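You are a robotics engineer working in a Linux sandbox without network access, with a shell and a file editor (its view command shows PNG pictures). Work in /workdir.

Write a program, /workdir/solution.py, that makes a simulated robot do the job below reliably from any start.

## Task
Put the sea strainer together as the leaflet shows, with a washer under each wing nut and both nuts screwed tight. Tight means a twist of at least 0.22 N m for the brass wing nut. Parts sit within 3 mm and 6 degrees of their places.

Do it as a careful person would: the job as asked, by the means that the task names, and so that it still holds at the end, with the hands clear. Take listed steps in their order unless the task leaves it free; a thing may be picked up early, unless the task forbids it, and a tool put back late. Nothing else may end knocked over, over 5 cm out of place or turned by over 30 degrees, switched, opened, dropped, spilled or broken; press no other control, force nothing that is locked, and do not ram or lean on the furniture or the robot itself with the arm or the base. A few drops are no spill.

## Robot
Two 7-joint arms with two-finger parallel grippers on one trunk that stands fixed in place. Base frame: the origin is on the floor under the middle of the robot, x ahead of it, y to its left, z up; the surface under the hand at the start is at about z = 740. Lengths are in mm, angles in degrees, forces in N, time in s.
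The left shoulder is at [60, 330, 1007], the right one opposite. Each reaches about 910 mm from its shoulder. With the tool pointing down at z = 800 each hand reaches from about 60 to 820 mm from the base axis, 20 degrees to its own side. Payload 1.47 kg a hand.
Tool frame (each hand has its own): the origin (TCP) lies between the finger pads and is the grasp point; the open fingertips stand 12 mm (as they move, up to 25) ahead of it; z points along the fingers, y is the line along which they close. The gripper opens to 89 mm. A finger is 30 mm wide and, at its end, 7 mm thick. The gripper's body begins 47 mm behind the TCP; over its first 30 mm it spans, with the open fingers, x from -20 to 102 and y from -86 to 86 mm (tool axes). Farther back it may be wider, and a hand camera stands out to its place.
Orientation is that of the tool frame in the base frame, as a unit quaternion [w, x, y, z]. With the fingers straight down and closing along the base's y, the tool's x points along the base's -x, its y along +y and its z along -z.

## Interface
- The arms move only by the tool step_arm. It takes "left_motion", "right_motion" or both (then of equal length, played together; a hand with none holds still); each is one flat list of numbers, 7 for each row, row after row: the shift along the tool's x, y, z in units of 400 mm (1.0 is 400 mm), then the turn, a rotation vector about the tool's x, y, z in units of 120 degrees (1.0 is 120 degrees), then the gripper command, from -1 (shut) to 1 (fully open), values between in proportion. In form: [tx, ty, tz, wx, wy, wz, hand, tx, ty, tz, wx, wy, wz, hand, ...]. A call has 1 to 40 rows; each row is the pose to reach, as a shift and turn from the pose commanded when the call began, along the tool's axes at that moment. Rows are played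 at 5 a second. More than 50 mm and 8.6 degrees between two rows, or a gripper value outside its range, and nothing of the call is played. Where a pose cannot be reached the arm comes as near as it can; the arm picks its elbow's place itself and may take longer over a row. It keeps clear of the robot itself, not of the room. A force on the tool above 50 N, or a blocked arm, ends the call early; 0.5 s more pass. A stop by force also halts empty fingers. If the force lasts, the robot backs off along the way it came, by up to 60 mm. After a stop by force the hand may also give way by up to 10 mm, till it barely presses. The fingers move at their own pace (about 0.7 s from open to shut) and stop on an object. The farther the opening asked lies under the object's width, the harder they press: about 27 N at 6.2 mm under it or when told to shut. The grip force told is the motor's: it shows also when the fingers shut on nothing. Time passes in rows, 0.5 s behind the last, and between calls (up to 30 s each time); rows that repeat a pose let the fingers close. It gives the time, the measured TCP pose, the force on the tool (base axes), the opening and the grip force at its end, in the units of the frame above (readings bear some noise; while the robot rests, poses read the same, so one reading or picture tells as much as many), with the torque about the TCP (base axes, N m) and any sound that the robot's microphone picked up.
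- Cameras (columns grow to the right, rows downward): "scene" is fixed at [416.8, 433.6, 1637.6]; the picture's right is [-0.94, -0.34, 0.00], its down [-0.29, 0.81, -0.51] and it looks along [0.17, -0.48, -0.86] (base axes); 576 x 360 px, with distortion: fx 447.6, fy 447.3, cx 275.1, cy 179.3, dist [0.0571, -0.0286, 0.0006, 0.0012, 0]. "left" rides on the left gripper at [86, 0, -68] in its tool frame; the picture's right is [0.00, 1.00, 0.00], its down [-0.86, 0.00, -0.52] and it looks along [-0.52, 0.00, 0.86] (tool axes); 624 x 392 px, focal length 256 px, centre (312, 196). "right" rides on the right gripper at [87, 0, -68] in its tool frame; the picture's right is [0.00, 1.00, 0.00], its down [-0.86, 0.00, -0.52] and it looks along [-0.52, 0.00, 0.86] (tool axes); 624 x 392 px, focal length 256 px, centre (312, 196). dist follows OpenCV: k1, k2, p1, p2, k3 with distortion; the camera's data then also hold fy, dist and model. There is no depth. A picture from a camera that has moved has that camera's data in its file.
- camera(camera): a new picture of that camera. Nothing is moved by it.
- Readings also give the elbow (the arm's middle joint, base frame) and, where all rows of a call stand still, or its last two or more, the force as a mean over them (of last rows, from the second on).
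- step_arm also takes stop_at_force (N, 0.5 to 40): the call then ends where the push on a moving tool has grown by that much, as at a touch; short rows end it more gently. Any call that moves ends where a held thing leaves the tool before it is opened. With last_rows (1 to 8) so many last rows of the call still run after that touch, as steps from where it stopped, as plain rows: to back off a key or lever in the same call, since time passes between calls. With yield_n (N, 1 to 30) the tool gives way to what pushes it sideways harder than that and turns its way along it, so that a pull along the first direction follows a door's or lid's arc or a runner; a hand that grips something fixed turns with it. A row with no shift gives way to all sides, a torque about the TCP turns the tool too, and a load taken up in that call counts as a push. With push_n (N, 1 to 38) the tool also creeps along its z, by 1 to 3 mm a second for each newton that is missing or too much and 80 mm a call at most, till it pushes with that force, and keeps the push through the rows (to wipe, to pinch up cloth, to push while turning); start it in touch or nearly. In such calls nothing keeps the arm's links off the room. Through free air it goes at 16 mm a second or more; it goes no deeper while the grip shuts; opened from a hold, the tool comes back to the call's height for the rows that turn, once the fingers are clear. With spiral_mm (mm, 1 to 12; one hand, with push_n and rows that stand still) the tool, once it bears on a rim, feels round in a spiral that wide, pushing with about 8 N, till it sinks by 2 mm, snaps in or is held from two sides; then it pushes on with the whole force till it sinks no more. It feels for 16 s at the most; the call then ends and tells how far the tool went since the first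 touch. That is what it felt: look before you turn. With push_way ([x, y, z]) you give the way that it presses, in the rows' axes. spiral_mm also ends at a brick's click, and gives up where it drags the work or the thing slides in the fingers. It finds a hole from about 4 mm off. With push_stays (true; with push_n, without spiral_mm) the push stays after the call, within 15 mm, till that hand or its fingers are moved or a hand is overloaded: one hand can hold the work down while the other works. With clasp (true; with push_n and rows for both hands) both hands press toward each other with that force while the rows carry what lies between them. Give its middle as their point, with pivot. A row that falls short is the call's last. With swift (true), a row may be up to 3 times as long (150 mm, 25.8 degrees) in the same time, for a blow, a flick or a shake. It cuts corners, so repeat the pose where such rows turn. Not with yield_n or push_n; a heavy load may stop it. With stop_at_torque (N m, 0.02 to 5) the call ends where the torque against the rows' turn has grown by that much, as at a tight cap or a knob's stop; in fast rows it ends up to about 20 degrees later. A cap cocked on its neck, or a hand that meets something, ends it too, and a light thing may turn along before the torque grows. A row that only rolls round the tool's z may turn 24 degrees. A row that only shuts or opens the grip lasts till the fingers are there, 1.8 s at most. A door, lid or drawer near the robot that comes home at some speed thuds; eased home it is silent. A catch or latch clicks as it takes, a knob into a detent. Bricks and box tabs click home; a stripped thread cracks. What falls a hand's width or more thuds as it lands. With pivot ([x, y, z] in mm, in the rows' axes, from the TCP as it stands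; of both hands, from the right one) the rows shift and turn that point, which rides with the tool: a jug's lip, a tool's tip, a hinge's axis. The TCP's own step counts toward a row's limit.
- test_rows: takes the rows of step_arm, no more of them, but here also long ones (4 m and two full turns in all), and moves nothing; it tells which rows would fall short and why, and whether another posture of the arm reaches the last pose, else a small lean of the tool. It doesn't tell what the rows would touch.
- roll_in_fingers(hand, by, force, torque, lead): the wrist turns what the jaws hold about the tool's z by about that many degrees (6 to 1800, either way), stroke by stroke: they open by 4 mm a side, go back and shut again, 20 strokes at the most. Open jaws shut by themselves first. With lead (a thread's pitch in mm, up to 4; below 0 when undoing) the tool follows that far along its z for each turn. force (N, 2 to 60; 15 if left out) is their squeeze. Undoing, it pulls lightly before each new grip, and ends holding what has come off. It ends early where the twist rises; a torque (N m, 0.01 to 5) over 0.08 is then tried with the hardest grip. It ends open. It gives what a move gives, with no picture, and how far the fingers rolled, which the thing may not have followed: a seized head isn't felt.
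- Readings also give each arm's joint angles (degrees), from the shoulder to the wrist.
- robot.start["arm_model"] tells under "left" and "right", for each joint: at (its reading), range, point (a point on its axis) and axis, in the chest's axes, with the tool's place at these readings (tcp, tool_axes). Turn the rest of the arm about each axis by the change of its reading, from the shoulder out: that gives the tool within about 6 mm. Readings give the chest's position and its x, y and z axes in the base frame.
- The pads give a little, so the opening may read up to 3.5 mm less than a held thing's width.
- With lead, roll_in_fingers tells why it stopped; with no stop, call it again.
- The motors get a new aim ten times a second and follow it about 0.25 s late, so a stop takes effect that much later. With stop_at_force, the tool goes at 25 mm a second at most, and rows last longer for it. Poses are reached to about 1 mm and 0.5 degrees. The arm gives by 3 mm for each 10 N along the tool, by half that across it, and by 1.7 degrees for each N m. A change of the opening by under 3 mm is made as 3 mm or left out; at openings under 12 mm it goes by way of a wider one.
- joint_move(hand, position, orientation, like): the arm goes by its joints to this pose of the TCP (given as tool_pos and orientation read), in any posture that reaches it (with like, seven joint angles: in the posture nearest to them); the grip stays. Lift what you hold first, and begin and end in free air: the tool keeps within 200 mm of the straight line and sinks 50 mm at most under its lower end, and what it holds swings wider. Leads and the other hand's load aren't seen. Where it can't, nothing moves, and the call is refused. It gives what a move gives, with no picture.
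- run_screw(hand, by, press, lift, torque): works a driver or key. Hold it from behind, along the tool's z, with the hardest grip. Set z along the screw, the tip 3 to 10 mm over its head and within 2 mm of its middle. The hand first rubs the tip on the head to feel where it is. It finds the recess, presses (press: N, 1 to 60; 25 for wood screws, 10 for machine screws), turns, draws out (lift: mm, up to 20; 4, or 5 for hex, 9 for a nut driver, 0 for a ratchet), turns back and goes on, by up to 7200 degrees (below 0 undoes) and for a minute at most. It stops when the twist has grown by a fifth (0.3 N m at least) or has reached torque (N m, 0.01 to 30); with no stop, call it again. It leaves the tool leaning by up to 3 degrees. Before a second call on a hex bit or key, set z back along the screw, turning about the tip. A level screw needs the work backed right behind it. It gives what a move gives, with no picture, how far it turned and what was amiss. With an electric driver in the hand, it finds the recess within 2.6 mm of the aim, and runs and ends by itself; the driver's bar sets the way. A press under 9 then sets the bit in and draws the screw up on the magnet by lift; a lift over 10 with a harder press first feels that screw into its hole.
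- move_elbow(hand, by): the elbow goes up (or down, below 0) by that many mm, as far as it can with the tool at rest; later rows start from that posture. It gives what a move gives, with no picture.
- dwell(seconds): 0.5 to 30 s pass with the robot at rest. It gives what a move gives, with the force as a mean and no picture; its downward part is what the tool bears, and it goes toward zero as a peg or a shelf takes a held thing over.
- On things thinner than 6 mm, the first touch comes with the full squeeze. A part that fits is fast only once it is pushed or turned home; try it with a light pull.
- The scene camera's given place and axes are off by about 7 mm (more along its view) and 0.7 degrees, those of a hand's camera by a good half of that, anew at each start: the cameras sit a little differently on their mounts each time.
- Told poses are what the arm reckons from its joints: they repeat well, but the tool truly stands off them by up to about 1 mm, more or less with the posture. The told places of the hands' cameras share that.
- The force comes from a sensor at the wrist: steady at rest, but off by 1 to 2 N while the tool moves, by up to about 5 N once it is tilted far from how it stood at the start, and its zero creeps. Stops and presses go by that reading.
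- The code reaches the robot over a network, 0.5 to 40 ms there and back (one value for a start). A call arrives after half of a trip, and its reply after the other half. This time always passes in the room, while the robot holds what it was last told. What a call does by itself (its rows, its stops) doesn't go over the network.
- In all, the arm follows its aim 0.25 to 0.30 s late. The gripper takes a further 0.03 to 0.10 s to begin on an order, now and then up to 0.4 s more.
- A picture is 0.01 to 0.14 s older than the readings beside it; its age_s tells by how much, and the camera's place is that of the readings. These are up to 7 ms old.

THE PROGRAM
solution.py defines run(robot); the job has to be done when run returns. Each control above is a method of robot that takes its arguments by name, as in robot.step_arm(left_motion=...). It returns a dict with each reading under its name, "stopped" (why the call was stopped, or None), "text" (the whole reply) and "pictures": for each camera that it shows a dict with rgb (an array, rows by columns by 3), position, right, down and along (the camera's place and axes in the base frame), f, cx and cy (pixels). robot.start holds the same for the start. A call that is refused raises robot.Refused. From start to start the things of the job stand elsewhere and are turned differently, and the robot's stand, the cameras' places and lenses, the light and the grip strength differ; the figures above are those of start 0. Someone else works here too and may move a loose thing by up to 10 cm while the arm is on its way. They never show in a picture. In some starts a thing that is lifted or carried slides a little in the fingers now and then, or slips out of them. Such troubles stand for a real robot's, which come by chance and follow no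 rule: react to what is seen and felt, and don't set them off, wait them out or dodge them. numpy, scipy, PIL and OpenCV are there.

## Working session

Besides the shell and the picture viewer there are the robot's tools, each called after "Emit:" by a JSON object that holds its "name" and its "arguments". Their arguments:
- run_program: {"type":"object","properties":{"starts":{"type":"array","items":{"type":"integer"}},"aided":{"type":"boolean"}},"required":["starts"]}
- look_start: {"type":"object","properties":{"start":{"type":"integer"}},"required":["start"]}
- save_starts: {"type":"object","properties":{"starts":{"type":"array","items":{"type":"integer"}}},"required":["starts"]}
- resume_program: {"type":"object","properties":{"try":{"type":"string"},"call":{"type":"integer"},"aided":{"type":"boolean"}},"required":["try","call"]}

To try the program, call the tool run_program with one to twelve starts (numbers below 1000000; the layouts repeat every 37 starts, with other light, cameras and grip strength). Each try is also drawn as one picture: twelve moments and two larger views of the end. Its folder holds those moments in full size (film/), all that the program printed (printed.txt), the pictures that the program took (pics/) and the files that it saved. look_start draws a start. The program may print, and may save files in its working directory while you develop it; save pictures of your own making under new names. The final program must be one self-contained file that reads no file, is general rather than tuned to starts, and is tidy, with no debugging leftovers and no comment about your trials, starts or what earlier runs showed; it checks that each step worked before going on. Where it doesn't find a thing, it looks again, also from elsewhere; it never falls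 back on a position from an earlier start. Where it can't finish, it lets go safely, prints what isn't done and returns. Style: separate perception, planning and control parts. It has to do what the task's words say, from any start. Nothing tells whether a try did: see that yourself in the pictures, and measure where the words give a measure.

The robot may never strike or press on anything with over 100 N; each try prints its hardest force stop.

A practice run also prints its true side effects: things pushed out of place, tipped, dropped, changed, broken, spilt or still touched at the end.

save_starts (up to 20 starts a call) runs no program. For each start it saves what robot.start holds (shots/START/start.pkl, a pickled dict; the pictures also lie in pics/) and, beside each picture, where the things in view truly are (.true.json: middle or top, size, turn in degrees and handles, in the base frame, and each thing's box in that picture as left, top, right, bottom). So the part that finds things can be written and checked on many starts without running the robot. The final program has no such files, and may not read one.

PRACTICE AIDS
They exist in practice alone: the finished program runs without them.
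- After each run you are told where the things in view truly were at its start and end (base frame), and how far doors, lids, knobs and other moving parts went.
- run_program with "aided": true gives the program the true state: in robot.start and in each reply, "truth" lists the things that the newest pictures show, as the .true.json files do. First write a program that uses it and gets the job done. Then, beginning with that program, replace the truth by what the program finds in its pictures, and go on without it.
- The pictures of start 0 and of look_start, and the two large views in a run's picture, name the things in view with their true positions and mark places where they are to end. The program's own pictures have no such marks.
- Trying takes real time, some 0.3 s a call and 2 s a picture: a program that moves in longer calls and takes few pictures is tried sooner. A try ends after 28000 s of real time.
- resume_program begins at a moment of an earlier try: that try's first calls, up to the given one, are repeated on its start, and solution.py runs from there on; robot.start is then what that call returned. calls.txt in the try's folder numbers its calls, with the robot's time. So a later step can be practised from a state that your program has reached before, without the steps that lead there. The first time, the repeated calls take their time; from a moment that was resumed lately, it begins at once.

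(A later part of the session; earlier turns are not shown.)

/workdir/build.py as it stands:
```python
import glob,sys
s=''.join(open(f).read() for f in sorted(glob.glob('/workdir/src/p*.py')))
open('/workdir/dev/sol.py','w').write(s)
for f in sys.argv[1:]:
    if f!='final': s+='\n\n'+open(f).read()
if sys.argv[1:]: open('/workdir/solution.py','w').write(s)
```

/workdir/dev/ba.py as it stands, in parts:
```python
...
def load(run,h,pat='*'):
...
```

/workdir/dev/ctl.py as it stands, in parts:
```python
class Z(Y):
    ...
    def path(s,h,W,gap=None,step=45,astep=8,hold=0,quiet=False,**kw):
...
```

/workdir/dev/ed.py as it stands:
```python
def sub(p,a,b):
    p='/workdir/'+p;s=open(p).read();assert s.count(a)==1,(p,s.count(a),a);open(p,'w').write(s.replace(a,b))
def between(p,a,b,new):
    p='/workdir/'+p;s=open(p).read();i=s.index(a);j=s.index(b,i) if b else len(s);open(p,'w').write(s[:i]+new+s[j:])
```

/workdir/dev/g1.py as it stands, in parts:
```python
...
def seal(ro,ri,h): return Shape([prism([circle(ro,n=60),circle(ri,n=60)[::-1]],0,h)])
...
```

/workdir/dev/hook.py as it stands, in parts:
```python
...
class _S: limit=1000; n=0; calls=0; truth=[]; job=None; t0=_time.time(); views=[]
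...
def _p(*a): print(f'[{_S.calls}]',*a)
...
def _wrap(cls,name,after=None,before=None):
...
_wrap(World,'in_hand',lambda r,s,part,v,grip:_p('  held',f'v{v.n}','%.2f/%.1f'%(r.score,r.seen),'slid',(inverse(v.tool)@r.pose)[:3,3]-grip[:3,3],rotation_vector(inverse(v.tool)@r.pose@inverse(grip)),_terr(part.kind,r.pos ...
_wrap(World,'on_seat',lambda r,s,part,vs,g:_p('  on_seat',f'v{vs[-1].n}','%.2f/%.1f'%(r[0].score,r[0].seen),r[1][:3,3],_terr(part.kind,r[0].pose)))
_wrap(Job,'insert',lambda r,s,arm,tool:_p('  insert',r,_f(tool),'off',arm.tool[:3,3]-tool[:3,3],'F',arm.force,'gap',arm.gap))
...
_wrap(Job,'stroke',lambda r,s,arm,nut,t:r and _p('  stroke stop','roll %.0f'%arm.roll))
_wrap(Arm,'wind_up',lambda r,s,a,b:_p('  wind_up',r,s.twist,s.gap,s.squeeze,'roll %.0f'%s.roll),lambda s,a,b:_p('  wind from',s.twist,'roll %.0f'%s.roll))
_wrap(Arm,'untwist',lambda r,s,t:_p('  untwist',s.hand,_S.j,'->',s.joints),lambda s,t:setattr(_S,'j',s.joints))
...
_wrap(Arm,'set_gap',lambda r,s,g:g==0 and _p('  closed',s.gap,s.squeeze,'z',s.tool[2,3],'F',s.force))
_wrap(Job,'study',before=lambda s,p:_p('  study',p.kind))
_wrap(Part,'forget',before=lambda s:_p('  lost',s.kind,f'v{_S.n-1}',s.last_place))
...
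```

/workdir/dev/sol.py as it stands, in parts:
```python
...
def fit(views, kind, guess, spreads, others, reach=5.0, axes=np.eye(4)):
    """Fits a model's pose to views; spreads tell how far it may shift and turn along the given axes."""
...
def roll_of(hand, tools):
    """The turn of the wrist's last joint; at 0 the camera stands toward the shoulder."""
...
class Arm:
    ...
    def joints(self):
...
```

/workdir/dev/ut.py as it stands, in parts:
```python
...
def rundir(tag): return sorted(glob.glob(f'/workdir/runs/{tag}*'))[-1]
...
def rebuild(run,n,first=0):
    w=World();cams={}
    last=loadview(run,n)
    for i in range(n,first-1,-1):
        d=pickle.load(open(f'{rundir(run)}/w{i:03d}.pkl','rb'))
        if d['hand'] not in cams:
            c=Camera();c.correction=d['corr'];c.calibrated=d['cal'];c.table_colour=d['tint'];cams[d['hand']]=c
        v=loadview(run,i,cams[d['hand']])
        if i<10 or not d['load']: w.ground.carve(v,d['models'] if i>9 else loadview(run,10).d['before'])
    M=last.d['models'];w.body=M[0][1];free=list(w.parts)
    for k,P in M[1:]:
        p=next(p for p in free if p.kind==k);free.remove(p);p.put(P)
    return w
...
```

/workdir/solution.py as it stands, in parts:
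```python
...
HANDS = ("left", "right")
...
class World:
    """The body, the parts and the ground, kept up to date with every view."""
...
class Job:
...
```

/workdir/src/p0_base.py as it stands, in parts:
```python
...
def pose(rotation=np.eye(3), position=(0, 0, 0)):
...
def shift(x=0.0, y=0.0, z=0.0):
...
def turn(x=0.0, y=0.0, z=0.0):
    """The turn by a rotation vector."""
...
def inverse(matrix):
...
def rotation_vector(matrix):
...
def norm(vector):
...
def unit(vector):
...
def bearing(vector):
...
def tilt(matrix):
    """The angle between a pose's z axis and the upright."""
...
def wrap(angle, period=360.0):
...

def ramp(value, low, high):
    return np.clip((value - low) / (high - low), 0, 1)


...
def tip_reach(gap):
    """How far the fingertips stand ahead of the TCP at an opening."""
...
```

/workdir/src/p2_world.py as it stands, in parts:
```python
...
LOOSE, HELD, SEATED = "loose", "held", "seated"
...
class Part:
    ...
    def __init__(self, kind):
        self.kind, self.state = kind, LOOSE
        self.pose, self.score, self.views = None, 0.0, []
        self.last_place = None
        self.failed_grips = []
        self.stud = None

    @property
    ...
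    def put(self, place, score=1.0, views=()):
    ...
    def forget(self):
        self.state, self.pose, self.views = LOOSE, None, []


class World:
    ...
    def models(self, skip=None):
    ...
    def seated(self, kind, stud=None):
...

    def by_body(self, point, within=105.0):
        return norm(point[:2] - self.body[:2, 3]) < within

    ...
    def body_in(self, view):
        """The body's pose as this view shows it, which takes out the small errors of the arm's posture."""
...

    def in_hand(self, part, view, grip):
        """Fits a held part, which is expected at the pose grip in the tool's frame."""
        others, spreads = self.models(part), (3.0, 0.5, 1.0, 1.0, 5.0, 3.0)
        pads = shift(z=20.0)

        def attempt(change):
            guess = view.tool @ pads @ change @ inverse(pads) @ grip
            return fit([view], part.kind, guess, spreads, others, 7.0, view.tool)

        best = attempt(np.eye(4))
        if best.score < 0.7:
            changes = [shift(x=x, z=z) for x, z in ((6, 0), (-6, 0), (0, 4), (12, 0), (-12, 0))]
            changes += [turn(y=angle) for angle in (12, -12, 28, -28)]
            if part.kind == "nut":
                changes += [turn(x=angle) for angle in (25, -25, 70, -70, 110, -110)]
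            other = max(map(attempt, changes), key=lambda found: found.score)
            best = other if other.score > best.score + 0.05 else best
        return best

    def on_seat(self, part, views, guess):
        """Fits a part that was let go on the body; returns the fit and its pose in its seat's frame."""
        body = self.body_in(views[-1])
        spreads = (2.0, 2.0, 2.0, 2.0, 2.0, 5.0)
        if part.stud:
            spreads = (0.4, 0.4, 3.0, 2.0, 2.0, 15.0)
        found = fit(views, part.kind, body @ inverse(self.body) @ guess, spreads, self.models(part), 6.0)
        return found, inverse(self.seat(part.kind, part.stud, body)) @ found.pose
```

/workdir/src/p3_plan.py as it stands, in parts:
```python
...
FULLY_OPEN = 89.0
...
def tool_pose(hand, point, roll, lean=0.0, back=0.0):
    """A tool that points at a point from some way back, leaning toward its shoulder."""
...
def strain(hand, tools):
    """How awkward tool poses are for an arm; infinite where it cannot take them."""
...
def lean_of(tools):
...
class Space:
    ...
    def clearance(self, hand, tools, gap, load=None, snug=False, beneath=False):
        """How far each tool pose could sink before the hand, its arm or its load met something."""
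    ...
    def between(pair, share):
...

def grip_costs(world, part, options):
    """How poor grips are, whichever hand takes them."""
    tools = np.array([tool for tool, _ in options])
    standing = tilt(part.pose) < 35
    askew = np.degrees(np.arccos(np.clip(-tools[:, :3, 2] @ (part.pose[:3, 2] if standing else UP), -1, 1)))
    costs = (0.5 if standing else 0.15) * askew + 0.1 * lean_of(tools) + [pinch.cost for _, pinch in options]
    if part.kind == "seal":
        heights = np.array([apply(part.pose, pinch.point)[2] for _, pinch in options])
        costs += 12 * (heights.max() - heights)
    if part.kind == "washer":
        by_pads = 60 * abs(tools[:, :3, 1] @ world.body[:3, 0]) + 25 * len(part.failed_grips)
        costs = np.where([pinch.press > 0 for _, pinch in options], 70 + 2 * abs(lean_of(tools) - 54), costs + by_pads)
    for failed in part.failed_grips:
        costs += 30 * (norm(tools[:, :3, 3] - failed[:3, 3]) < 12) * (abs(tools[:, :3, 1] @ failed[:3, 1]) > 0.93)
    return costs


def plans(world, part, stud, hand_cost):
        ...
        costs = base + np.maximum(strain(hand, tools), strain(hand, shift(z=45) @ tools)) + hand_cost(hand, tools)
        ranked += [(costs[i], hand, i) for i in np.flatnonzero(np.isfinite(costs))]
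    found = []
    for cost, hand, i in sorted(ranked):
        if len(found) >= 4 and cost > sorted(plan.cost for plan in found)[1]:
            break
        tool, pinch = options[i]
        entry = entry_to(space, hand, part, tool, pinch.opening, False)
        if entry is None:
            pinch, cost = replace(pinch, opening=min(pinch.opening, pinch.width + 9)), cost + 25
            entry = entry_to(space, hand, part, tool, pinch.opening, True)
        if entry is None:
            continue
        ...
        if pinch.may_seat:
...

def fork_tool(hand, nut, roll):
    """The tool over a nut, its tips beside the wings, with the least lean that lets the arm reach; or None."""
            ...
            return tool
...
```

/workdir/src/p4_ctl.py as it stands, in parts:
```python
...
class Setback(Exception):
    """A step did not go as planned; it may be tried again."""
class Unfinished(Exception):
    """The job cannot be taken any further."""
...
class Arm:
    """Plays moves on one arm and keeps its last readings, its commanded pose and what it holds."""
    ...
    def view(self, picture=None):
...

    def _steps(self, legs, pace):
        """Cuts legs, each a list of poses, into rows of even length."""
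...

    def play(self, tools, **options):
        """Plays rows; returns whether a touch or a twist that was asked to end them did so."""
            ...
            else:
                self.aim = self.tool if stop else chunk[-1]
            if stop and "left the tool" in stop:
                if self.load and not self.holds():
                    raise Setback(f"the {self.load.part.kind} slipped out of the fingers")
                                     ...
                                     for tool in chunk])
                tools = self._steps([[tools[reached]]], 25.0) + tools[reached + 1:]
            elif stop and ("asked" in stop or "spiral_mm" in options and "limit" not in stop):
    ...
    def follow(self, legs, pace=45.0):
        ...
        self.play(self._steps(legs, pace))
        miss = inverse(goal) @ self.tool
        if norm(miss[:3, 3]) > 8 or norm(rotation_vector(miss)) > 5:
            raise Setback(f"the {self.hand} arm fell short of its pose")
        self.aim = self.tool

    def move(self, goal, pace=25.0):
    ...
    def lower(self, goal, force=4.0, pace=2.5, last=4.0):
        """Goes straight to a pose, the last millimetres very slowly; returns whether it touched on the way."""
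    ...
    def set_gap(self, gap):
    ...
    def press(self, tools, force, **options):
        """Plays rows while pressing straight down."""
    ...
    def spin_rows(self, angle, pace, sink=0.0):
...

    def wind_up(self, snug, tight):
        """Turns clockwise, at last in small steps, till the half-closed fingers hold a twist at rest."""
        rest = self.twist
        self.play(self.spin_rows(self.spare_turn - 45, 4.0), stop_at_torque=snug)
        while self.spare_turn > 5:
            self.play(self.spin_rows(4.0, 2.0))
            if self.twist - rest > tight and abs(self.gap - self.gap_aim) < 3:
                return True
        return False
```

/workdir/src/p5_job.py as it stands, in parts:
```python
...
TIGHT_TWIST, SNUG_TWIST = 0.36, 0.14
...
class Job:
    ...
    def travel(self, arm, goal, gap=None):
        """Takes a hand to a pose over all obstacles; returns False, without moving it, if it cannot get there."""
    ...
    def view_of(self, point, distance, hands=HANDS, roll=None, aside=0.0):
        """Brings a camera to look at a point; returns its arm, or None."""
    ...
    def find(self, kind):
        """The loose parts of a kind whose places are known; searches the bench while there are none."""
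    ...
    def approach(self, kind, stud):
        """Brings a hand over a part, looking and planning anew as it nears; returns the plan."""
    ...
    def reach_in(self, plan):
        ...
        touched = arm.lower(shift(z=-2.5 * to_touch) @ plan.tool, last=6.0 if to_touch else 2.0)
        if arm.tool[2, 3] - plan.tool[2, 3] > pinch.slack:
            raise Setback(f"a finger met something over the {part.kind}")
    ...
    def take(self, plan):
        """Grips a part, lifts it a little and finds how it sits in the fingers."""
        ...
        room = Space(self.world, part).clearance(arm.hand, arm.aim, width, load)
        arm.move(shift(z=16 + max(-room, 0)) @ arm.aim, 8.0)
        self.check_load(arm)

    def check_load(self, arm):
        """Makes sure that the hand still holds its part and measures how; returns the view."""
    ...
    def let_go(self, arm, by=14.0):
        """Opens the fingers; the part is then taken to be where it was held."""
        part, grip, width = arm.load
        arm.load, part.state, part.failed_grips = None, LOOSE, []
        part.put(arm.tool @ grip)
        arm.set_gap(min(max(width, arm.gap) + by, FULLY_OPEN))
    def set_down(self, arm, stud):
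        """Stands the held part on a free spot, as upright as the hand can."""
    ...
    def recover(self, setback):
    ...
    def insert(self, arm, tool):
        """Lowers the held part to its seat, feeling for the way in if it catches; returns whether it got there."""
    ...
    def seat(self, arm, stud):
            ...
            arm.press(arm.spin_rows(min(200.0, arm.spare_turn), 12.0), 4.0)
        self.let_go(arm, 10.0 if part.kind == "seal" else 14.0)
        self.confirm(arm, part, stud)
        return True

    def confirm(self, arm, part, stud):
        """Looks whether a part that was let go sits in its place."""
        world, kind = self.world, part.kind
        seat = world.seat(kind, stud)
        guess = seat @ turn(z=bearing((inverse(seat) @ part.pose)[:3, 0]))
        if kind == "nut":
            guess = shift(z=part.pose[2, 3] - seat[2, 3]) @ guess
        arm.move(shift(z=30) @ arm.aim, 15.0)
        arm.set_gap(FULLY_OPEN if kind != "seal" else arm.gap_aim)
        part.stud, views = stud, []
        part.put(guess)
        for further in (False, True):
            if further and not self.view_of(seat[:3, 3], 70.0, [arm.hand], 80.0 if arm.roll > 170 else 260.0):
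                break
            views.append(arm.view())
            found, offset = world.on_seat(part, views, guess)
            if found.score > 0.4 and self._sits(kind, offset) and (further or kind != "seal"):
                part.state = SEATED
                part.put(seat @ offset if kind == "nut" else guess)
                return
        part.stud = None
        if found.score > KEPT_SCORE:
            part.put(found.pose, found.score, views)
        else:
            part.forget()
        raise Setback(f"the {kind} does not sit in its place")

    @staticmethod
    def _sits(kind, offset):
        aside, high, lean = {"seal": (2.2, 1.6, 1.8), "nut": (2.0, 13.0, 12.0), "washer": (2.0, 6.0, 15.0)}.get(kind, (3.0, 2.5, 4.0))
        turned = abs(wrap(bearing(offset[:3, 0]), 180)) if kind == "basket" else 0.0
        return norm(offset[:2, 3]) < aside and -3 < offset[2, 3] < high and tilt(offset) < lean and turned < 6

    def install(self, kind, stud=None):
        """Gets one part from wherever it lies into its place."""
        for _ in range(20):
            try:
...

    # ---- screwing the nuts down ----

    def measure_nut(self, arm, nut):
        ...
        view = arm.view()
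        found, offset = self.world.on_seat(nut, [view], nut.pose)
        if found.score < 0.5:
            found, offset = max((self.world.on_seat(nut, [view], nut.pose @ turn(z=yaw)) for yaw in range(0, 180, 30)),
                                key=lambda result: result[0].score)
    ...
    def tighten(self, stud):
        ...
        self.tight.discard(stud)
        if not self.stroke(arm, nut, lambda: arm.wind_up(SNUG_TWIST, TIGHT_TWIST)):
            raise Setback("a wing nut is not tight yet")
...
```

```bash
cd /workdir; cat > /tmp/e1.py <<'EOF'
import sys; sys.path.insert(0,'/workdir/dev')
from ed import *
# --- geometry
sub('src/p0_base.py','''def ramp(value''','''def mean_pose(poses):
    attitude = Rotation.from_matrix([matrix[:3, :3] for matrix in poses]).mean()
    return pose(attitude.as_matrix(), np.mean([matrix[:3, 3] for matrix in poses], axis=0))


def ramp(value''')
# --- world
between('src/p2_world.py','    def in_hand(self',None,'''    def in_hand(self, part, view, grip):
        """Fits a held part, which is expected at the pose grip in the tool's frame."""
        others, pads = self.models(part), shift(z=20.0)

        def attempt(change, spreads=(3.0, 0.5, 1.0, 1.0, 5.0, 3.0)):
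            guess = view.tool @ pads @ change @ inverse(pads) @ grip
            return fit([view], part.kind, guess, spreads, others, 7.0, view.tool)

        best = attempt(np.eye(4))
        if part.kind == "basket":
            steady = attempt(np.eye(4), (0.5, 0.3, 1.0, 0.3, 0.5, 1.0))
            best = steady if steady.score > best.score - 0.05 else best
        if best.score < 0.7:
            changes = [shift(x=x, z=z) for x, z in ((6, 0), (-6, 0), (0, 4), (12, 0), (-12, 0))]
            changes += [turn(y=angle) for angle in (12, -12, 28, -28)]
            if part.kind == "nut":
                changes += [turn(x=angle) for angle in (25, -25, 70, -70, 110, -110)]
            other = max(map(attempt, changes), key=lambda found: found.score)
            best = other if other.score > best.score + 0.08 else best
        return best

    def on_seat(self, part, view, guess):
        """Fits a part that was let go on the body; returns the fit and its pose in its seat's frame."""
        body = self.body_in(view)
        spreads = (2.0, 2.0, 2.0, 0.5, 0.5, 5.0) if part.kind == "basket" else (2.0, 2.0, 2.0, 2.0, 2.0, 5.0)
        if part.stud:
            spreads = (0.4, 0.4, 3.0, 2.0, 2.0, 15.0)
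        found = fit([view], part.kind, body @ inverse(self.body) @ guess, spreads, self.models(part), 6.0)
        return found, inverse(self.seat(part.kind, part.stud, body)) @ found.pose


def sits(kind, offset):
    """Whether a part at this pose in its seat's frame is in its place."""
    aside, high, lean = {"nut": (2.0, 13.0, 12.0), "washer": (2.0, 6.0, 15.0)}.get(kind, (2.8, 2.5, 5.0))
    turned = abs(wrap(bearing(offset[:3, 0]), 180)) if kind == "basket" else 0.0
    return norm(offset[:2, 3]) < aside and -3 < offset[2, 3] < high and tilt(offset) < lean and turned < 5


def rides(offset):
    """Whether a seal at this pose in its seat's frame may lie on the lip instead of round it."""
    return 1.3 < norm(offset[:2, 3]) < 9 and norm(offset[:2, 3]) + offset[2, 3] > 2.3
''')
sub('src/p2_world.py','''        self.failed_grips = []
        self.stud = None
''','''        self.failed_grips = []
        self.stud, self.inspected = None, False
''')
sub('src/p2_world.py','''        self.state, self.pose, self.views = LOOSE, None, []
''','''        self.state, self.pose, self.views, self.inspected = LOOSE, None, [], False
''')
sub('src/p2_world.py','''    def by_body(self''','''    def near_seat(self, part, stud):
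        """Whether a part lies so near its place that it may have fallen into it."""
        offset = inverse(self.seat(part.kind, stud)) @ part.pose
        return norm(offset[:2, 3]) < 8 and -8 < offset[2, 3] < 14 and tilt(offset) < 15

    def by_body(self''')
# --- planning
sub('src/p3_plan.py','''        if entry is None:
            continue
        grip, seat_cost''','''        if entry is None or world.by_body(part.middle) and jams(space, hand, tool, pinch):
            continue
        grip, seat_cost''')
sub('src/p3_plan.py','''def grip_costs(''','''def jams(space, hand, tool, pinch):
    """Whether the fingers would catch something else while they close."""
    gaps = np.arange(pinch.width, pinch.opening, 4.0)
    return any(space.clearance(hand, tool, gap, snug=True, beneath=True) < -2.5 for gap in gaps)


def grip_costs(''')
sub('src/p3_plan.py','''def fork_tool(''','''def nudge_tools(hand, seal, way):
    """Tool poses that set the shut fingertips on a seal's edge on one side, the handiest first."""
    tips = seal[:3, 3] + 45.0 * way + (0, 0, 5.0)
    tools = np.array([tool_pose(hand, tips, roll, lean, tip_reach(0.0)) for roll in range(30, 331, 10)
                      for lean in (0, 8, 16, 24)])
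    costs = strain(hand, shift(z=15) @ tools) + 2 * lean_of(tools) + 60 * abs(tools[:, :3, 0] @ way)
    return [tools[i] for i in np.argsort(costs)[:4] if np.isfinite(costs[i])]


def fork_tool(''')
# --- control
sub('src/p4_ctl.py','''            else:
                self.aim = self.tool if stop else chunk[-1]
''','''            else:
                self.aim = self.tool if stop or norm(self.tool[:3, 3] - chunk[-1][:3, 3]) > 8 else chunk[-1]
''')
sub('src/p4_ctl.py','''        miss = inverse(goal) @ self.tool
        if norm(miss[:3, 3]) > 8 or norm(rotation_vector(miss)) > 5:
            raise Setback(f"the {self.hand} arm fell short of its pose")
        self.aim = self.tool
''','''        miss, self.aim = inverse(goal) @ self.tool, self.tool
        if norm(miss[:3, 3]) > 8 or norm(rotation_vector(miss)) > 5:
            raise Setback(f"the {self.hand} arm fell short of its pose")
''')
between('src/p4_ctl.py','    def wind_up(',None,'''    def wind_up(self, snug, tight):
        """Turns clockwise, at last in small steps, till the half-closed fingers hold a twist at rest."""
        rest, place = self.twist, self.tool[:3, 3]
        self.play(self.spin_rows(self.spare_turn - 30, 2.5), stop_at_torque=snug)
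        while self.twist - rest < tight or self.gap < self.gap_aim - 3:
            if self.spare_turn < 4 or norm(self.tool[:3, 3] - place) > 3.0:
                return False
            self.play(self.spin_rows(3.0, 1.5))
        return True
''')
# --- job
sub('src/p5_job.py','''> pinch.slack:''','''> pinch.slack + 0.5 * min(len(part.failed_grips) - 1, 3):''')
sub('src/p5_job.py','''        arm.move(shift(z=16 + max(-room, 0)) @ arm.aim, 8.0)
        self.check_load(arm)
''','''        if arm.play(arm.steps([[shift(z=16 + max(-room, 0)) @ arm.aim]], 5.0), stop_at_force=12.0):
            self.let_go(arm)
            part.failed_grips.append(plan.tool)
            raise Setback(f"the {part.kind} did not come free")
        self.check_load(arm)
''')
sub('src/p5_job.py','''        arm.load, part.state, part.failed_grips = None, LOOSE, []
''','''        arm.load, part.state, part.failed_grips, part.inspected = None, LOOSE, [], False
''')
between('src/p5_job.py','''        self.let_go(arm, 10.0 if part.kind''','    # ---- screwing','''        self.let_go(arm, 10.0 if part.kind == "seal" else 14.0)
        arm.move(shift(z=30) @ arm.aim, 15.0)
        arm.set_gap(FULLY_OPEN if part.kind != "seal" else arm.gap_aim)
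        self.confirm(arm, part, stud)
        return True

    def inspect(self, arm, part):
        """Looks at a part on the body, in doubt from two sides; returns its pose in its seat's frame, or None."""
        offsets = []
        for further in (False, True):
            if further and not self.view_of(part.pose[:3, 3], 70.0, [arm.hand], 80.0 if arm.roll > 170 else 260.0):
                break
            found, offset = self.world.on_seat(part, arm.view(), part.pose)
            if found.score > 0.4:
                offsets.append(offset)
                if part.kind != "seal" and sits(part.kind, offset):
                    return offset
        return mean_pose(offsets) if offsets else None

    def nudge_seal(self, arm, offset):
        """Wipes a seal off the lip with the fingertips, toward its place."""
        seat = self.world.seat("seal")
        way = -seat[:3, :2] @ unit(offset[:2, 3])
        for tool in nudge_tools(arm.hand, seat @ offset, way):
            if self.travel(arm, shift(z=14) @ tool, 0.0):
                arm.lower(shift(z=-6) @ tool, pace=2.0, last=8.0)
                arm.press(arm.steps([[shift(*way * (norm(offset[:2, 3]) + 2)) @ arm.aim]], 0.7), 3.0)
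                arm.move(shift(z=30) @ arm.aim, 10.0)
                arm.set_gap(FULLY_OPEN)
                return

    def confirm(self, arm, part, stud):
        """Makes sure that a part that lies on the body sits in its place."""
        kind, seat = part.kind, self.world.seat(part.kind, stud)
        height = part.pose[2, 3] - seat[2, 3] if kind == "nut" else 0.0
        part.put(seat @ shift(z=height) @ turn(z=bearing((inverse(seat) @ part.pose)[:3, 0])))
        part.stud, part.inspected = stud, True
        offset = self.inspect(arm, part)
        for _ in range(2):
            if kind == "seal" and offset is not None and rides(offset):
                self.nudge_seal(arm, offset)
                offset = self.inspect(arm, part)
        if offset is not None and sits(kind, offset):
            part.state = SEATED
            part.put(seat @ offset if kind == "nut" else part.pose)
            return
        part.stud = None
        if offset is None:
            part.forget()
        else:
            part.put(seat @ offset, 0.7)
        raise Setback(f"the {kind} does not sit in its place")

    def advance(self, kind, stud):
        """Brings a part a step nearer to its place: into it, or to where it can be taken better."""
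        for part in self.find(kind):
            if self.world.near_seat(part, stud) and not part.inspected:
                arm = self.view_of(part.middle, 70.0)
                if arm:
                    return self.confirm(arm, part, stud)
        plan = self.approach(kind, stud)
        arm = self.arms[plan.hand]
        self.take(plan)
        if not (plan.seats and self.seat(arm, stud)):
            self.set_down(arm, stud)

    def install(self, kind, stud=None):
        """Gets one part from wherever it lies into its place."""
        for _ in range(20):
            try:
                self.advance(kind, stud)
            except Setback as setback:
                self.recover(setback)
            if self.world.seated(kind, stud):
                return
        raise Unfinished(f"the {kind} could not be put in its place")

''')
sub('src/p5_job.py','self.world.on_seat(nut, [view], nut.pose)','self.world.on_seat(nut, view, nut.pose)')
sub('src/p5_job.py','self.world.on_seat(nut, [view], nut.pose @','self.world.on_seat(nut, view, nut.pose @')
sub('dev/hook.py',"lambda r,s,part,vs,g:_p('  on_seat',f'v{vs[-1].n}'","lambda r,s,part,v,g:_p('  on_seat',f'v{v.n}'")
sub('dev/hook.py',"_wrap(Job,'study'","""_wrap(Job,'nudge_seal',before=lambda s,a,o:_p('  nudge',o[:3,3]))
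_wrap(Arm,'press',lambda r,s,*a,**k:_p('  pressed',s.tool[:3,3],s.force))
_wu=Arm.wind_up
def _wind(s,*a):
    _S.wl=[]
    try: return _wu(s,*a)
    finally: _p('   steps',' '.join(_S.wl));_S.wl=None
Arm.wind_up=_wind;_S.wl=None
_wrap(Arm,'play',lambda r,s,*a,**k:_S.wl is not None and _S.wl.append('%.0f:%.2f/%.1f/%.0f/F%.0f'%(s.roll,s.twist,s.gap,s.squeeze,norm(s.force))))
_wrap(Job,'study'""")
EOF
python /tmp/e1.py; sed -i 's/self\._steps(/self.steps(/g; s/def _steps(/def steps(/' src/p4_ctl.py; python build.py dev/hook.py; python -c "import sys; sys.path.insert(0,'dev'); import sol"; cat dev/x2.py | head -50; ls dev
```

```text
def run(robot):
    np.set_printoptions(precision=1,suppress=True,linewidth=200)
    a=Arm(robot,'right',Camera());a.gap_aim=40
    def w():
        T=[t for t in robot.camera(camera='right')['truth'] if 'washer' in t['name']];t=min(T,key=lambda t:t['centre'][0]);return np.array(t['centre'],float),t['tilt']
    def quiet(f,*k,**kw):
        try: return f(*k,**kw)
        except Setback as e: print('   sb',e)
    a.move(shift(z=120)@a.aim)
    T=tool_pose('right',(300,-430,1070),170);a.follow([[shift(z=200)@a.aim],[shift(*T[:3,3]-a.aim[:3,3])@a.aim]])
    q=Rotation.from_matrix(T[:3,:3]).as_quat()
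    a.readings=robot.joint_move(hand='right',position=[float(x) for x in T[:3,3]],orientation=[float(x) for x in (q[3],*q[:3])],like=[-22,-45,0,135,0,90,-10]);a.aim=a.tool
    a.follow([[tool_pose('right',(432,-66,1000),180)],[tool_pose('right',(432,-66,800),180)]])
    c,_=w()
    def grip_tool(c,lean,gap,dy=0):
        T=tool_pose('right',(c[0],c[1],740),180,lean)
        return T@shift(x=15*np.sign(T[2,0])*-1*-1 if lean else 0,y=dy,z=-tip_reach(gap))
    rng=np.random.default_rng(0)
    for lean,press,dx in [(l,p,d) for l in (45,54,36) for p in (0.7,3) for d in (0,-1.5,1.5,-3,3)]:
        opening=29
        T=shift(x=dx)@grip_tool(c,lean,opening,rng.uniform(-1,1))
        a.gap_aim=opening;quiet(a.follow,[[shift(z=25)@T],[shift(z=6)@T]],20)
        quiet(a.lower,shift(z=-5)@T,3.0,1.5,1.0);z0=a.tool[2,3]-T[2,3]
        quiet(a.play,[shift(z=-press)@a.tool]*2)
        a.gap_aim=0;quiet(a.play,[a.aim]*2);s=(a.gap,a.squeeze,a.force)
        quiet(a.play,[shift(z=z)@T for z in (0,1,2,4,7,11,16,22,50,50,22)]);held=a.gap>10
        print(lean,press,dx,s,'|',a.gap,a.squeeze,'HELD' if held else '',end=' ')
        if held: quiet(a.lower,shift(z=-3)@T,3.0,3.0,1.0)
        quiet(a.set_gap,32);a.move(shift(z=40)@T)
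        try: c,t=w();print(c,t)
        except ValueError:
            a.move(tool_pose('right',(c[0],c[1],900),180));c,t=w();print('far',c,t)
ba.py
ctl.py
dims.py
dims2.py
e1.py
e10.py
e11.py
e2.py
e3.py
e4.py
e5.py
e6.py
e7.py
e8.py
e9.py
ed.py
g0.py
g1.py
g2.py
hook.py
lay.py
show.py
sol.py
stats.py
t1.py
t2.py
ut.py
x1.py
x2.py
xlib.py
```

```bash
cd /workdir; cat > dev/mkres.py <<'EOF'
# mkres.py RUN view 'statements using job'  -> solution.py that restores the world as of that view
from ut import *
import base64,zlib,subprocess
run,n,code=sys.argv[1],int(sys.argv[2]),sys.argv[3]
w=rebuild(run,n)
cams={}
for i in range(n,-1,-1):
    d=pickle.load(open(f'{rundir(run)}/w{i:03d}.pkl','rb'));cams.setdefault(d['hand'],(d['corr'],d['tint']))
st=dict(body=w.body,parts=[(p.kind,p.pose) for p in w.parts],g=(w.ground.height,w.ground.viewed,w.ground.bare_looks,w.ground.marked_looks),cams=cams)
b=base64.b64encode(zlib.compress(pickle.dumps(st))).decode()
src=f'''
def _init(s,robot):
    import base64,zlib
    st=_pk.loads(zlib.decompress(base64.b64decode("{b}")))
    s.world=w=World();s.tight=set();w.body=st['body'];w.body_rating=1
    s.arms={{h:Arm(robot,h,w.cameras[h]) for h in HANDS}}
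    for h,a in s.arms.items():
        a.gap_aim=a.gap;a.camera.correction,a.camera.table_colour=st['cams'][h];a.camera.calibrated=True
    g=w.ground;g.height,g.viewed,g.bare_looks,g.marked_looks=st['g']
    for p,(k,P) in zip(w.parts,st['parts']):
        if P is None: continue
        p.put(P,0.9)
        for stud in ((1,-1) if k in ('nut','washer') else (None,)):
            if w.near_seat(p,stud): p.state,p.stud=SEATED,stud
Job.__init__=_init
def _assemble(job):
'''+''.join('    '+l+'\n' for l in code.split('\n'))+'Job.assemble=_assemble\n'
open('/workdir/dev/_res.py','w').write(src)
subprocess.run(['python','build.py','dev/hook.py','dev/_res.py'],cwd='/workdir')
EOF
cd dev; python mkres.py 028_start32 102 'for stud in (1,-1)*3: job.persist(job.tighten,stud)'; sed -n 500,508p ../runs/028_start32/calls.txt | cut -c1-150
```

```text
500 660.8 s step_arm
501 665.8 s step_arm
502 666.5 s step_arm
503 667.5 s step_arm
504 668.9 s step_arm
505 668.9 s camera
506 669.0 s test_rows
507 669.9 s step_arm
508 673.0 s step_arm
```

Emit:
{"name": "resume_program", "arguments": {"try": "028_start32", "call": 505, "aided": true}}

```text
start 32: the program ran to its end; ended at 859 s after 156 calls; force stops 0; side effects: none; picture: runs/029_start32/film.png
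truly, at the start (base frame, mm): strainer basket middle [366.0, 84.0, 783.0], turned 15.0 degrees; lid seal middle [571.0, 344.0, 747.0], turned -107.0 degrees; clear lid middle [647.0, 149.0, 758.0], turned -46.0 degrees; lid yoke middle [690.0, -190.0, 750.0], turned -67.0 degrees; steel washer middle [583.0, -143.0, 749.0], turned -94.0 degrees; steel washer middle [585.0, -198.0, 749.0], turned -90.0 degrees; brass wing nut middle [492.0, -135.0, 749.0], turned -48.0 degrees; brass wing nut middle [470.0, -268.0, 749.0], turned 170.0 degrees
truly, at the end (base frame, mm): lid seal middle [571.0, 10.0, 822.0], turned -137.0 degrees; clear lid middle [571.0, 10.0, 835.0], turned -60.0 degrees; lid yoke middle [571.0, 10.0, 835.0], turned -90.0 degrees; steel washer middle [570.0, -58.0, 840.0], turned -3.0 degrees; steel washer middle [570.0, 78.0, 840.0], turned -1.0 degrees; brass wing nut middle [570.0, -58.0, 852.0], turned -17.0 degrees; brass wing nut middle [570.0, 78.0, 852.0], turned -143.0 degrees
w-0.5
[83] == tighten (1,) clock 767.8 real 438 cpu 1
[89]   on_seat v4 0.89/0.8 [-0.2  0.  -1.1] [570.1  78.5 850.7] tl1 | err[ 0.1  0.5 -1.3] tl0 dyaw-0.3
[92]   untwist left [-85.  -60.2  33.8 134.1  29.6  99.7  25.8] -> [-23.5 -43.    0.5 136.    0.5  87.2  63.5]
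[96]   wind from 0.03 roll 244
[97]   wind_up True 0.49 14.0 16.0 roll 228
[97]    steps 228:0.49/14.0/16/F1
[98]     STOP stopped in row 2 (left hand): the held thing left the tool; the commanded pose is now the measured one
[100]   stroke stop roll 244
[101]   on_seat v5 0.88/0.8 [-0.3  0.1 -1.2] [570.2  78.2 850.7] tl1 | err[ 0.2  0.2 -1.3] tl0 dyaw-0.1
[101] == tighten (-1,) clock 792.9 real 451 cpu 1
[106]   on_seat v6 0.92/0.8 [-0.4 -0.  -1.2] [569.8 -58.8 850.7] tl1 | err[-0.2 -0.8 -1.3] tl0 dyaw-1.0
[110]   wind from 0.0 roll 197
[112]     STOP stopped in row 2 (right hand): the held thing left the tool; the commanded pose is now the measured one
[118]   wind_up True 0.49 14.5 14.8 roll 232
[118]    steps 214:0.34/12.0/11/F0 217:0.06/13.6/1/F0 220:0.00/13.1/0/F1 223:0.00/13.1/0/F1 226:0.00/13.1/0/F0 229:0.02/13.1/1/F1 232:0.49/14.5/15/F1
[119]     STOP stopped in row 3 (right hand): the held thing left the tool; the commanded pose is now the measured one
[121]   stroke stop roll 215
[122]   on_seat v7 0.90/0.8 [-0.2  0.  -0.8] [569.7 -58.7 851.1] tl1 | err[-0.3 -0.7 -0.9] tl0 dyaw-0.5
[122] == tighten (1,) clock 816.8 real 471 cpu 2
[128]   on_seat v8 0.91/0.8 [-0.4 -0.  -1.4] [570.1  78.4 850.5] tl1 | err[ 0.1  0.4 -1.5] tl0 dyaw0.0
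[132]   wind from 0.0 roll 243
[133]   wind_up True 0.44 14.0 14.2 roll 227
[133]    steps 227:0.44/14.0/14/F1
[134]     STOP stopped in row 3 (left hand): the held thing left the tool; the commanded pose is now the measured one
[136]   stroke stop roll 243
[137]   on_seat v9 0.92/0.8 [-0.2  0.1 -1.1] [570.2  78.3 850.8] tl0 | err[ 0.2  0.3 -1.2] tl0 dyaw-0.3
[137] == tighten (-1,) clock 833.8 real 481 cpu 2
[144]   on_seat v10 0.82/0.8 [-0.1 -0.1 -1.6] [570.9 -59.1 850.4] tl1 | err[ 0.9 -1.1 -1.6] tl0 dyaw-0.2
[148]   wind from 0.0 roll 38
[149]   wind_up True 0.51 14.0 13.5 roll 56
[149]    steps 56:0.51/14.0/14/F1
[150]     STOP stopped in row 3 (right hand): the held thing left the tool; the commanded pose is now the measured one
[152]   stroke stop roll 39
[153]   on_seat v11 0.91/0.8 [ 0.1 -0.  -1.5] [570.9 -59.3 850.4] tl1 | err[ 0.9 -1.3 -1.6] tl0 dyaw0.6
The strainer is put together and both nuts are tight.
[156] == end clock 859.0 real 493 cpu 2
```

```bash
cd /workdir; head -40 runs/029_start32/printed.txt | cut -c1-600; grep -n "roll_in_fingers" -r dev/*.py | grep -v sol.py | head
```

```text
[0] == tighten (1,) clock 668.9 real 336 cpu 0
[4]   untwist right [ 31.6 -55.1 -31.  134.  -25.2  96.2  33.4] -> [-24.2 -43.    1.1 136.    0.6  87.1   0.1]
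[7]   on_seat v0 0.90/0.8 [-0.1 -0.  -0.5] [570.3  78.3 851.5] tl0 | err[ 0.3  0.3 -0.5] tl0 dyaw0.1
[10]   untwist left [-87.  -61.1  34.4 133.9  30.7 100.5   5.5] -> [-22.2 -43.   -0.2 136.   -0.3  87.1  45.6]
[14]   wind from 0.01 roll 225
[49]     STOP stopped in row 2 (left hand): the held thing left the tool; the commanded pose is now the measured one
[50]     STOP stopped in row 1 (left hand): the held thing left the tool; the commanded pose is now the measured one
[64]   wind_up True 0.51 14.7 16.1 roll 46
[64]    steps 187:0.01/12.4/0/F1 184:-0.01/12.4/0/F1 181:0.04/12.9/0/F1 178:0.13/14.0/3/F1 175:0.13/14.0/3/F1 172:0.13/14.5/4/F1 169:0.14/14.5/4/F1 166:0.18/14.5/4/F1 163:0.16/14.5/4/F1 160:0.15/14.5/4/F1 157:0.19/10.3/5/F1 154:0.18/10.3/6/F1 151:0.17/10.3/6/F1 148:0.17/10.3/6/F1 145:0.17/10.3/6/F1 142:0.23/10.8/6/F1 139:0.19/10.8/6/F1 136:0.22/10.8/6/F1 133:0.18/10.8/6/F1 130:0.19/10.8/6/F1 127:0.19/10.8/7/F1 124:0.21/11.3/6/F1 121:0.22/11.3/7/F1 118:0.24/11.3/8/F1 115:0.24/11.5/8/F1 112:0.25/11.5/8/F1 109:0.26/11.5/8/F1 106:0.27/11.5/9/F1 103:0.27/12.0/10/F1 100:0.33/12.0/10/F1 97:0.31/12.4/
[65]     STOP stopped in row 3 (left hand): the held thing left the tool; the commanded pose is now the measured one
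[67]   stroke stop roll 63
[68]   on_seat v1 0.94/0.8 [-0.1 -0.  -1.2] [570.7  77.9 850.7] tl0 | err[ 0.7 -0.1 -1.3] tl0 dyaw0.0
[68] == tighten (-1,) clock 749.5 real 427 cpu 1
[74]   on_seat v2 0.90/0.8 [-0.2  0.1 -1.1] [569.9 -58.7 850.8] tl0 | err[-0.1 -0.7 -1.2] tl0 dyaw-0.0
[78]   wind from 0.01 roll 195
[79]   wind_up True 0.41 13.1 13.7 roll 211
[79]    steps 211:0.41/13.1/14/F2
[80]     STOP stopped in row 3 (right hand): the held thing left the tool; the commanded pose is now the measured one
[82]   stroke stop roll 195
[83]   on_seat v3 0.89/0.8 [-0.2  0.1 -1.4] [569.9 -58.7 850.6] tl1 | err[-0.1 -0.7 -1.4] tl0 dyaw-0.5
[83] == tighten (1,) clock 767.8 real 438 cpu 1
[89]   on_seat v4 0.89/0.8 [-0.2  0.  -1.1] [570.1  78.5 850.7] tl1 | err[ 0.1  0.5 -1.3] tl0 dyaw-0.3
[92]   untwist left [-85.  -60.2  33.8 134.1  29.6  99.7  25.8] -> [-23.5 -43.    0.5 136.    0.5  87.2  63.5]
[96]   wind from 0.03 roll 244
[97]   wind_up True 0.49 14.0 16.0 roll 228
[97]    steps 228:0.49/14.0/16/F1
[98]     STOP stopped in row 2 (left hand): the held thing left the tool; the commanded pose is now the measured one
[100]   stroke stop roll 244
[101]   on_seat v5 0.88/0.8 [-0.3  0.1 -1.2] [570.2  78.2 850.7] tl1 | err[ 0.2  0.2 -1.3] tl0 dyaw-0.1
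[101] == tighten (-1,) clock 792.9 real 451 cpu 1
[106]   on_seat v6 0.92/0.8 [-0.4 -0.  -1.2] [569.8 -58.8 850.7] tl1 | err[-0.2 -0.8 -1.3] tl0 dyaw-1.0
[110]   wind from 0.0 roll 197
[112]     STOP stopped in row 2 (right hand): the held thing left the tool; the commanded pose is now the measured one
[118]   wind_up True 0.49 14.5 14.8 roll 232
[118]    steps 214:0.34/12.0/11/F0 217:0.06/13.6/1/F0 220:0.00/13.1/0/F1 223:0.00/13.1/0/F1 226:0.00/13.1/0/F0 229:0.02/13.1/1/F1 232:0.49/14.5/15/F1
[119]     STOP stopped in row 3 (right hand): the held thing left the tool; the commanded pose is now the measured one
[121]   stroke stop roll 215
[122]   on_seat v7 0.90/0.8 [-0.2  0.  -0.8] [569.7 -58.7 851.1] tl1 | err[-0.3 -0.7 -0.9] tl0 dyaw-0.5
[122] == tighten (1,) clock 816.8 real 471 cpu 2
[128]   on_seat v8 0.91/0.8 [-0.4 -0.  -1.4] [570.1  78.4 850.5] tl1 | err[ 0.1  0.4 -1.5] tl0 dyaw0.0
```

```bash
cd /workdir/dev; grep -m1 steps ../runs/029_start32/printed.txt | cut -c560-; python - <<'EOF'
from ut import *
for n in range(12):
    d=pickle.load(open(f'{rundir("029")}/w{n:03d}.pkl','rb'))
    print(n,d['call'],[(t['centre'],t['yaw']) for t in d['truth'] if 'nut' in t['name']])
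for l in open(rundir('029')+'/joints.txt'):
    c,h,p,q,j,e=eval(l)
    if 76<=c<=82 or 108<=c<=121:
        T=pose(Rotation.from_quat([q[1],q[2],q[3],q[0]]).as_matrix(),p);print(c,h,p,'%.1f'%roll_of(h,T),j[6])
EOF
```

```text
0/10/F1 100:0.33/12.0/10/F1 97:0.31/12.4/10/F1 94:0.36/12.4/10/F1 91:0.33/12.4/11/F1 88:0.36/12.9/11/F1 85:0.06/13.1/1/F3 82:0.01/12.9/0/F1 79:0.03/13.1/0/F1 76:0.04/13.1/2/F2 73:0.08/13.6/1/F4 70:0.01/13.1/0/F1 67:0.01/13.1/0/F1 64:0.02/13.6/0/F1 61:0.07/14.0/2/F4 58:0.07/13.1/0/F2 55:0.03/12.9/1/F1 52:0.06/13.1/2/F4 49:0.11/13.6/3/F7 46:0.51/14.7/16/F6
0 7 [([570.0, -58.0, 852.0], 13.0), ([570.0, 78.0, 852.0], 19.0)]
1 68 [([570.0, -58.0, 852.0], 13.0), ([570.0, 78.0, 852.0], -142.0)]
2 74 [([570.0, -58.0, 852.0], 13.0), ([570.0, 78.0, 852.0], -142.0)]
3 83 [([570.0, -58.0, 852.0], 12.0), ([570.0, 78.0, 852.0], -142.0)]
4 89 [([570.0, -58.0, 852.0], 12.0), ([570.0, 78.0, 852.0], -142.0)]
5 101 [([570.0, -58.0, 852.0], 12.0), ([570.0, 78.0, 852.0], -143.0)]
6 106 [([570.0, -58.0, 852.0], 12.0), ([570.0, 78.0, 852.0], -143.0)]
7 122 [([570.0, -58.0, 852.0], -10.0), ([570.0, 78.0, 852.0], -143.0)]
8 128 [([570.0, -58.0, 852.0], -10.0), ([570.0, 78.0, 852.0], -143.0)]
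9 137 [([570.0, -58.0, 852.0], -10.0), ([570.0, 78.0, 852.0], -143.0)]
10 144 [([570.0, -58.0, 852.0], -10.0), ([570.0, 78.0, 852.0], -143.0)]
11 153 [([570.0, -58.0, 852.0], -17.0), ([570.0, 78.0, 852.0], -143.0)]
76 right [570.5, -57.7, 892.7] 195.1 25.1
77 right [570.4, -57.8, 878.4] 195.1 25.5
78 right [570.4, -57.9, 878.3] 194.5 25.0
79 right [570.0, -58.8, 878.5] 211.5 40.7
80 right [571.1, -58.2, 878.5] 197.8 27.9
81 right [570.5, -59.2, 878.8] 195.0 25.1
82 right [569.8, -58.3, 879.0] 195.1 25.2
108 right [570.9, -57.8, 893.7] 196.8 26.5
109 right [570.2, -59.2, 879.5] 196.7 26.8
110 right [570.2, -59.1, 879.5] 196.9 27.2
111 right [570.2, -58.8, 879.3] 213.8 42.8
112 right [570.1, -58.8, 879.2] 217.4 46.3
113 right [570.2, -58.8, 879.2] 216.8 45.7
114 right [570.0, -58.8, 879.1] 219.5 48.2
115 right [570.1, -59.0, 879.0] 222.7 51.2
116 right [570.1, -58.7, 879.1] 225.9 54.1
117 right [569.8, -58.4, 879.5] 228.8 56.8
118 right [569.9, -58.4, 879.7] 231.0 58.9
119 right [571.2, -58.2, 878.9] 215.0 43.6
120 right [569.8, -58.2, 879.0] 215.0 43.6
121 right [569.8, -58.1, 879.0] 215.0 43.6
```

```bash
cd /workdir; cat > /tmp/e2.py <<'EOF'
import sys; sys.path.insert(0,'/workdir/dev')
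from ed import *
sub('src/p4_ctl.py','def wind_up(self, snug, tight):','def wind_up(self, tight):')
sub('src/p4_ctl.py','stop_at_torque=snug)','stop_at_torque=0.8 * tight)')
sub('src/p4_ctl.py','self.spare_turn < 4 or','self.spare_turn < 5 or')
sub('src/p4_ctl.py','self.spin_rows(3.0, 1.5)','self.spin_rows(4.0, 2.0)')
sub('src/p5_job.py','arm.wind_up(SNUG_TWIST, TIGHT_TWIST)','arm.wind_up(TIGHT_TWIST)')
sub('dev/hook.py',"lambda r,s,a,b:_p('  wind_up',r,s.twist,s.gap,s.squeeze,'roll %.0f'%s.roll),lambda s,a,b:_p('  wind from',s.twist,'roll %.0f'%s.roll))","lambda r,s,a:r or _p('  wind_up FAILED'),lambda s,a:setattr(_S,'r0',s.roll))")
sub('dev/hook.py',"_p('   steps',' '.join(_S.wl))","_p('   wind from %.0f'%_S.r0,' '.join(_S.wl[-8:]))")
EOF
python /tmp/e2.py; python build.py dev/hook.py
cat > dev/brief.sh <<'EOF'
#!/bin/bash
# brief.sh RUNDIRS : short form of the logs
for d in "$@"; do echo "#### $d"; grep -v -e untwist -e 'closed' -e 'let_go' -e 'pressed' -e 'stroke stop' /workdir/runs/$d/printed.txt | awk '/== (screw|tighten)/{s=1} /== install/{s=0} !(s&&/on_seat|left the tool/)' | grep -v '^\[[0-9]*\]    [a-z]* 0\.' | sed 's/; the commanded pose is now the measured one//; s/ real [0-9]* cpu [0-9]*//; s/  */ /g' | cut -c1-${W:-190}; done
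EOF
cat > dev/tiny.sh <<'EOF'
#!/bin/bash
# tiny.sh RUNDIRS : only the events
for d in "$@"; do echo "#### $d"; awk '/== (screw|tighten)/{s=1} /== install/{s=0} !(s&&/left the tool/)' /workdir/runs/$d/printed.txt | grep -E 'Trying|Stopped|Not done|put together|STOP|heard|lost|MISSING|study|nudge|FAILED|insert False|== end|== install|Error|fall short|File' | grep -v 'it sank and bears' | sed 's/; the commanded pose is now the measured one//; s/ real [0-9]* cpu [0-9]*//; s/  */ /g; s/== install (.\([a-z]*\).*/<\1>/' | cut -c1-${W:-170} | awk '/>$/{printf "%s ",$0;next}1'; done
EOF
chmod +x dev/*.sh
```

```text
(no output)
```

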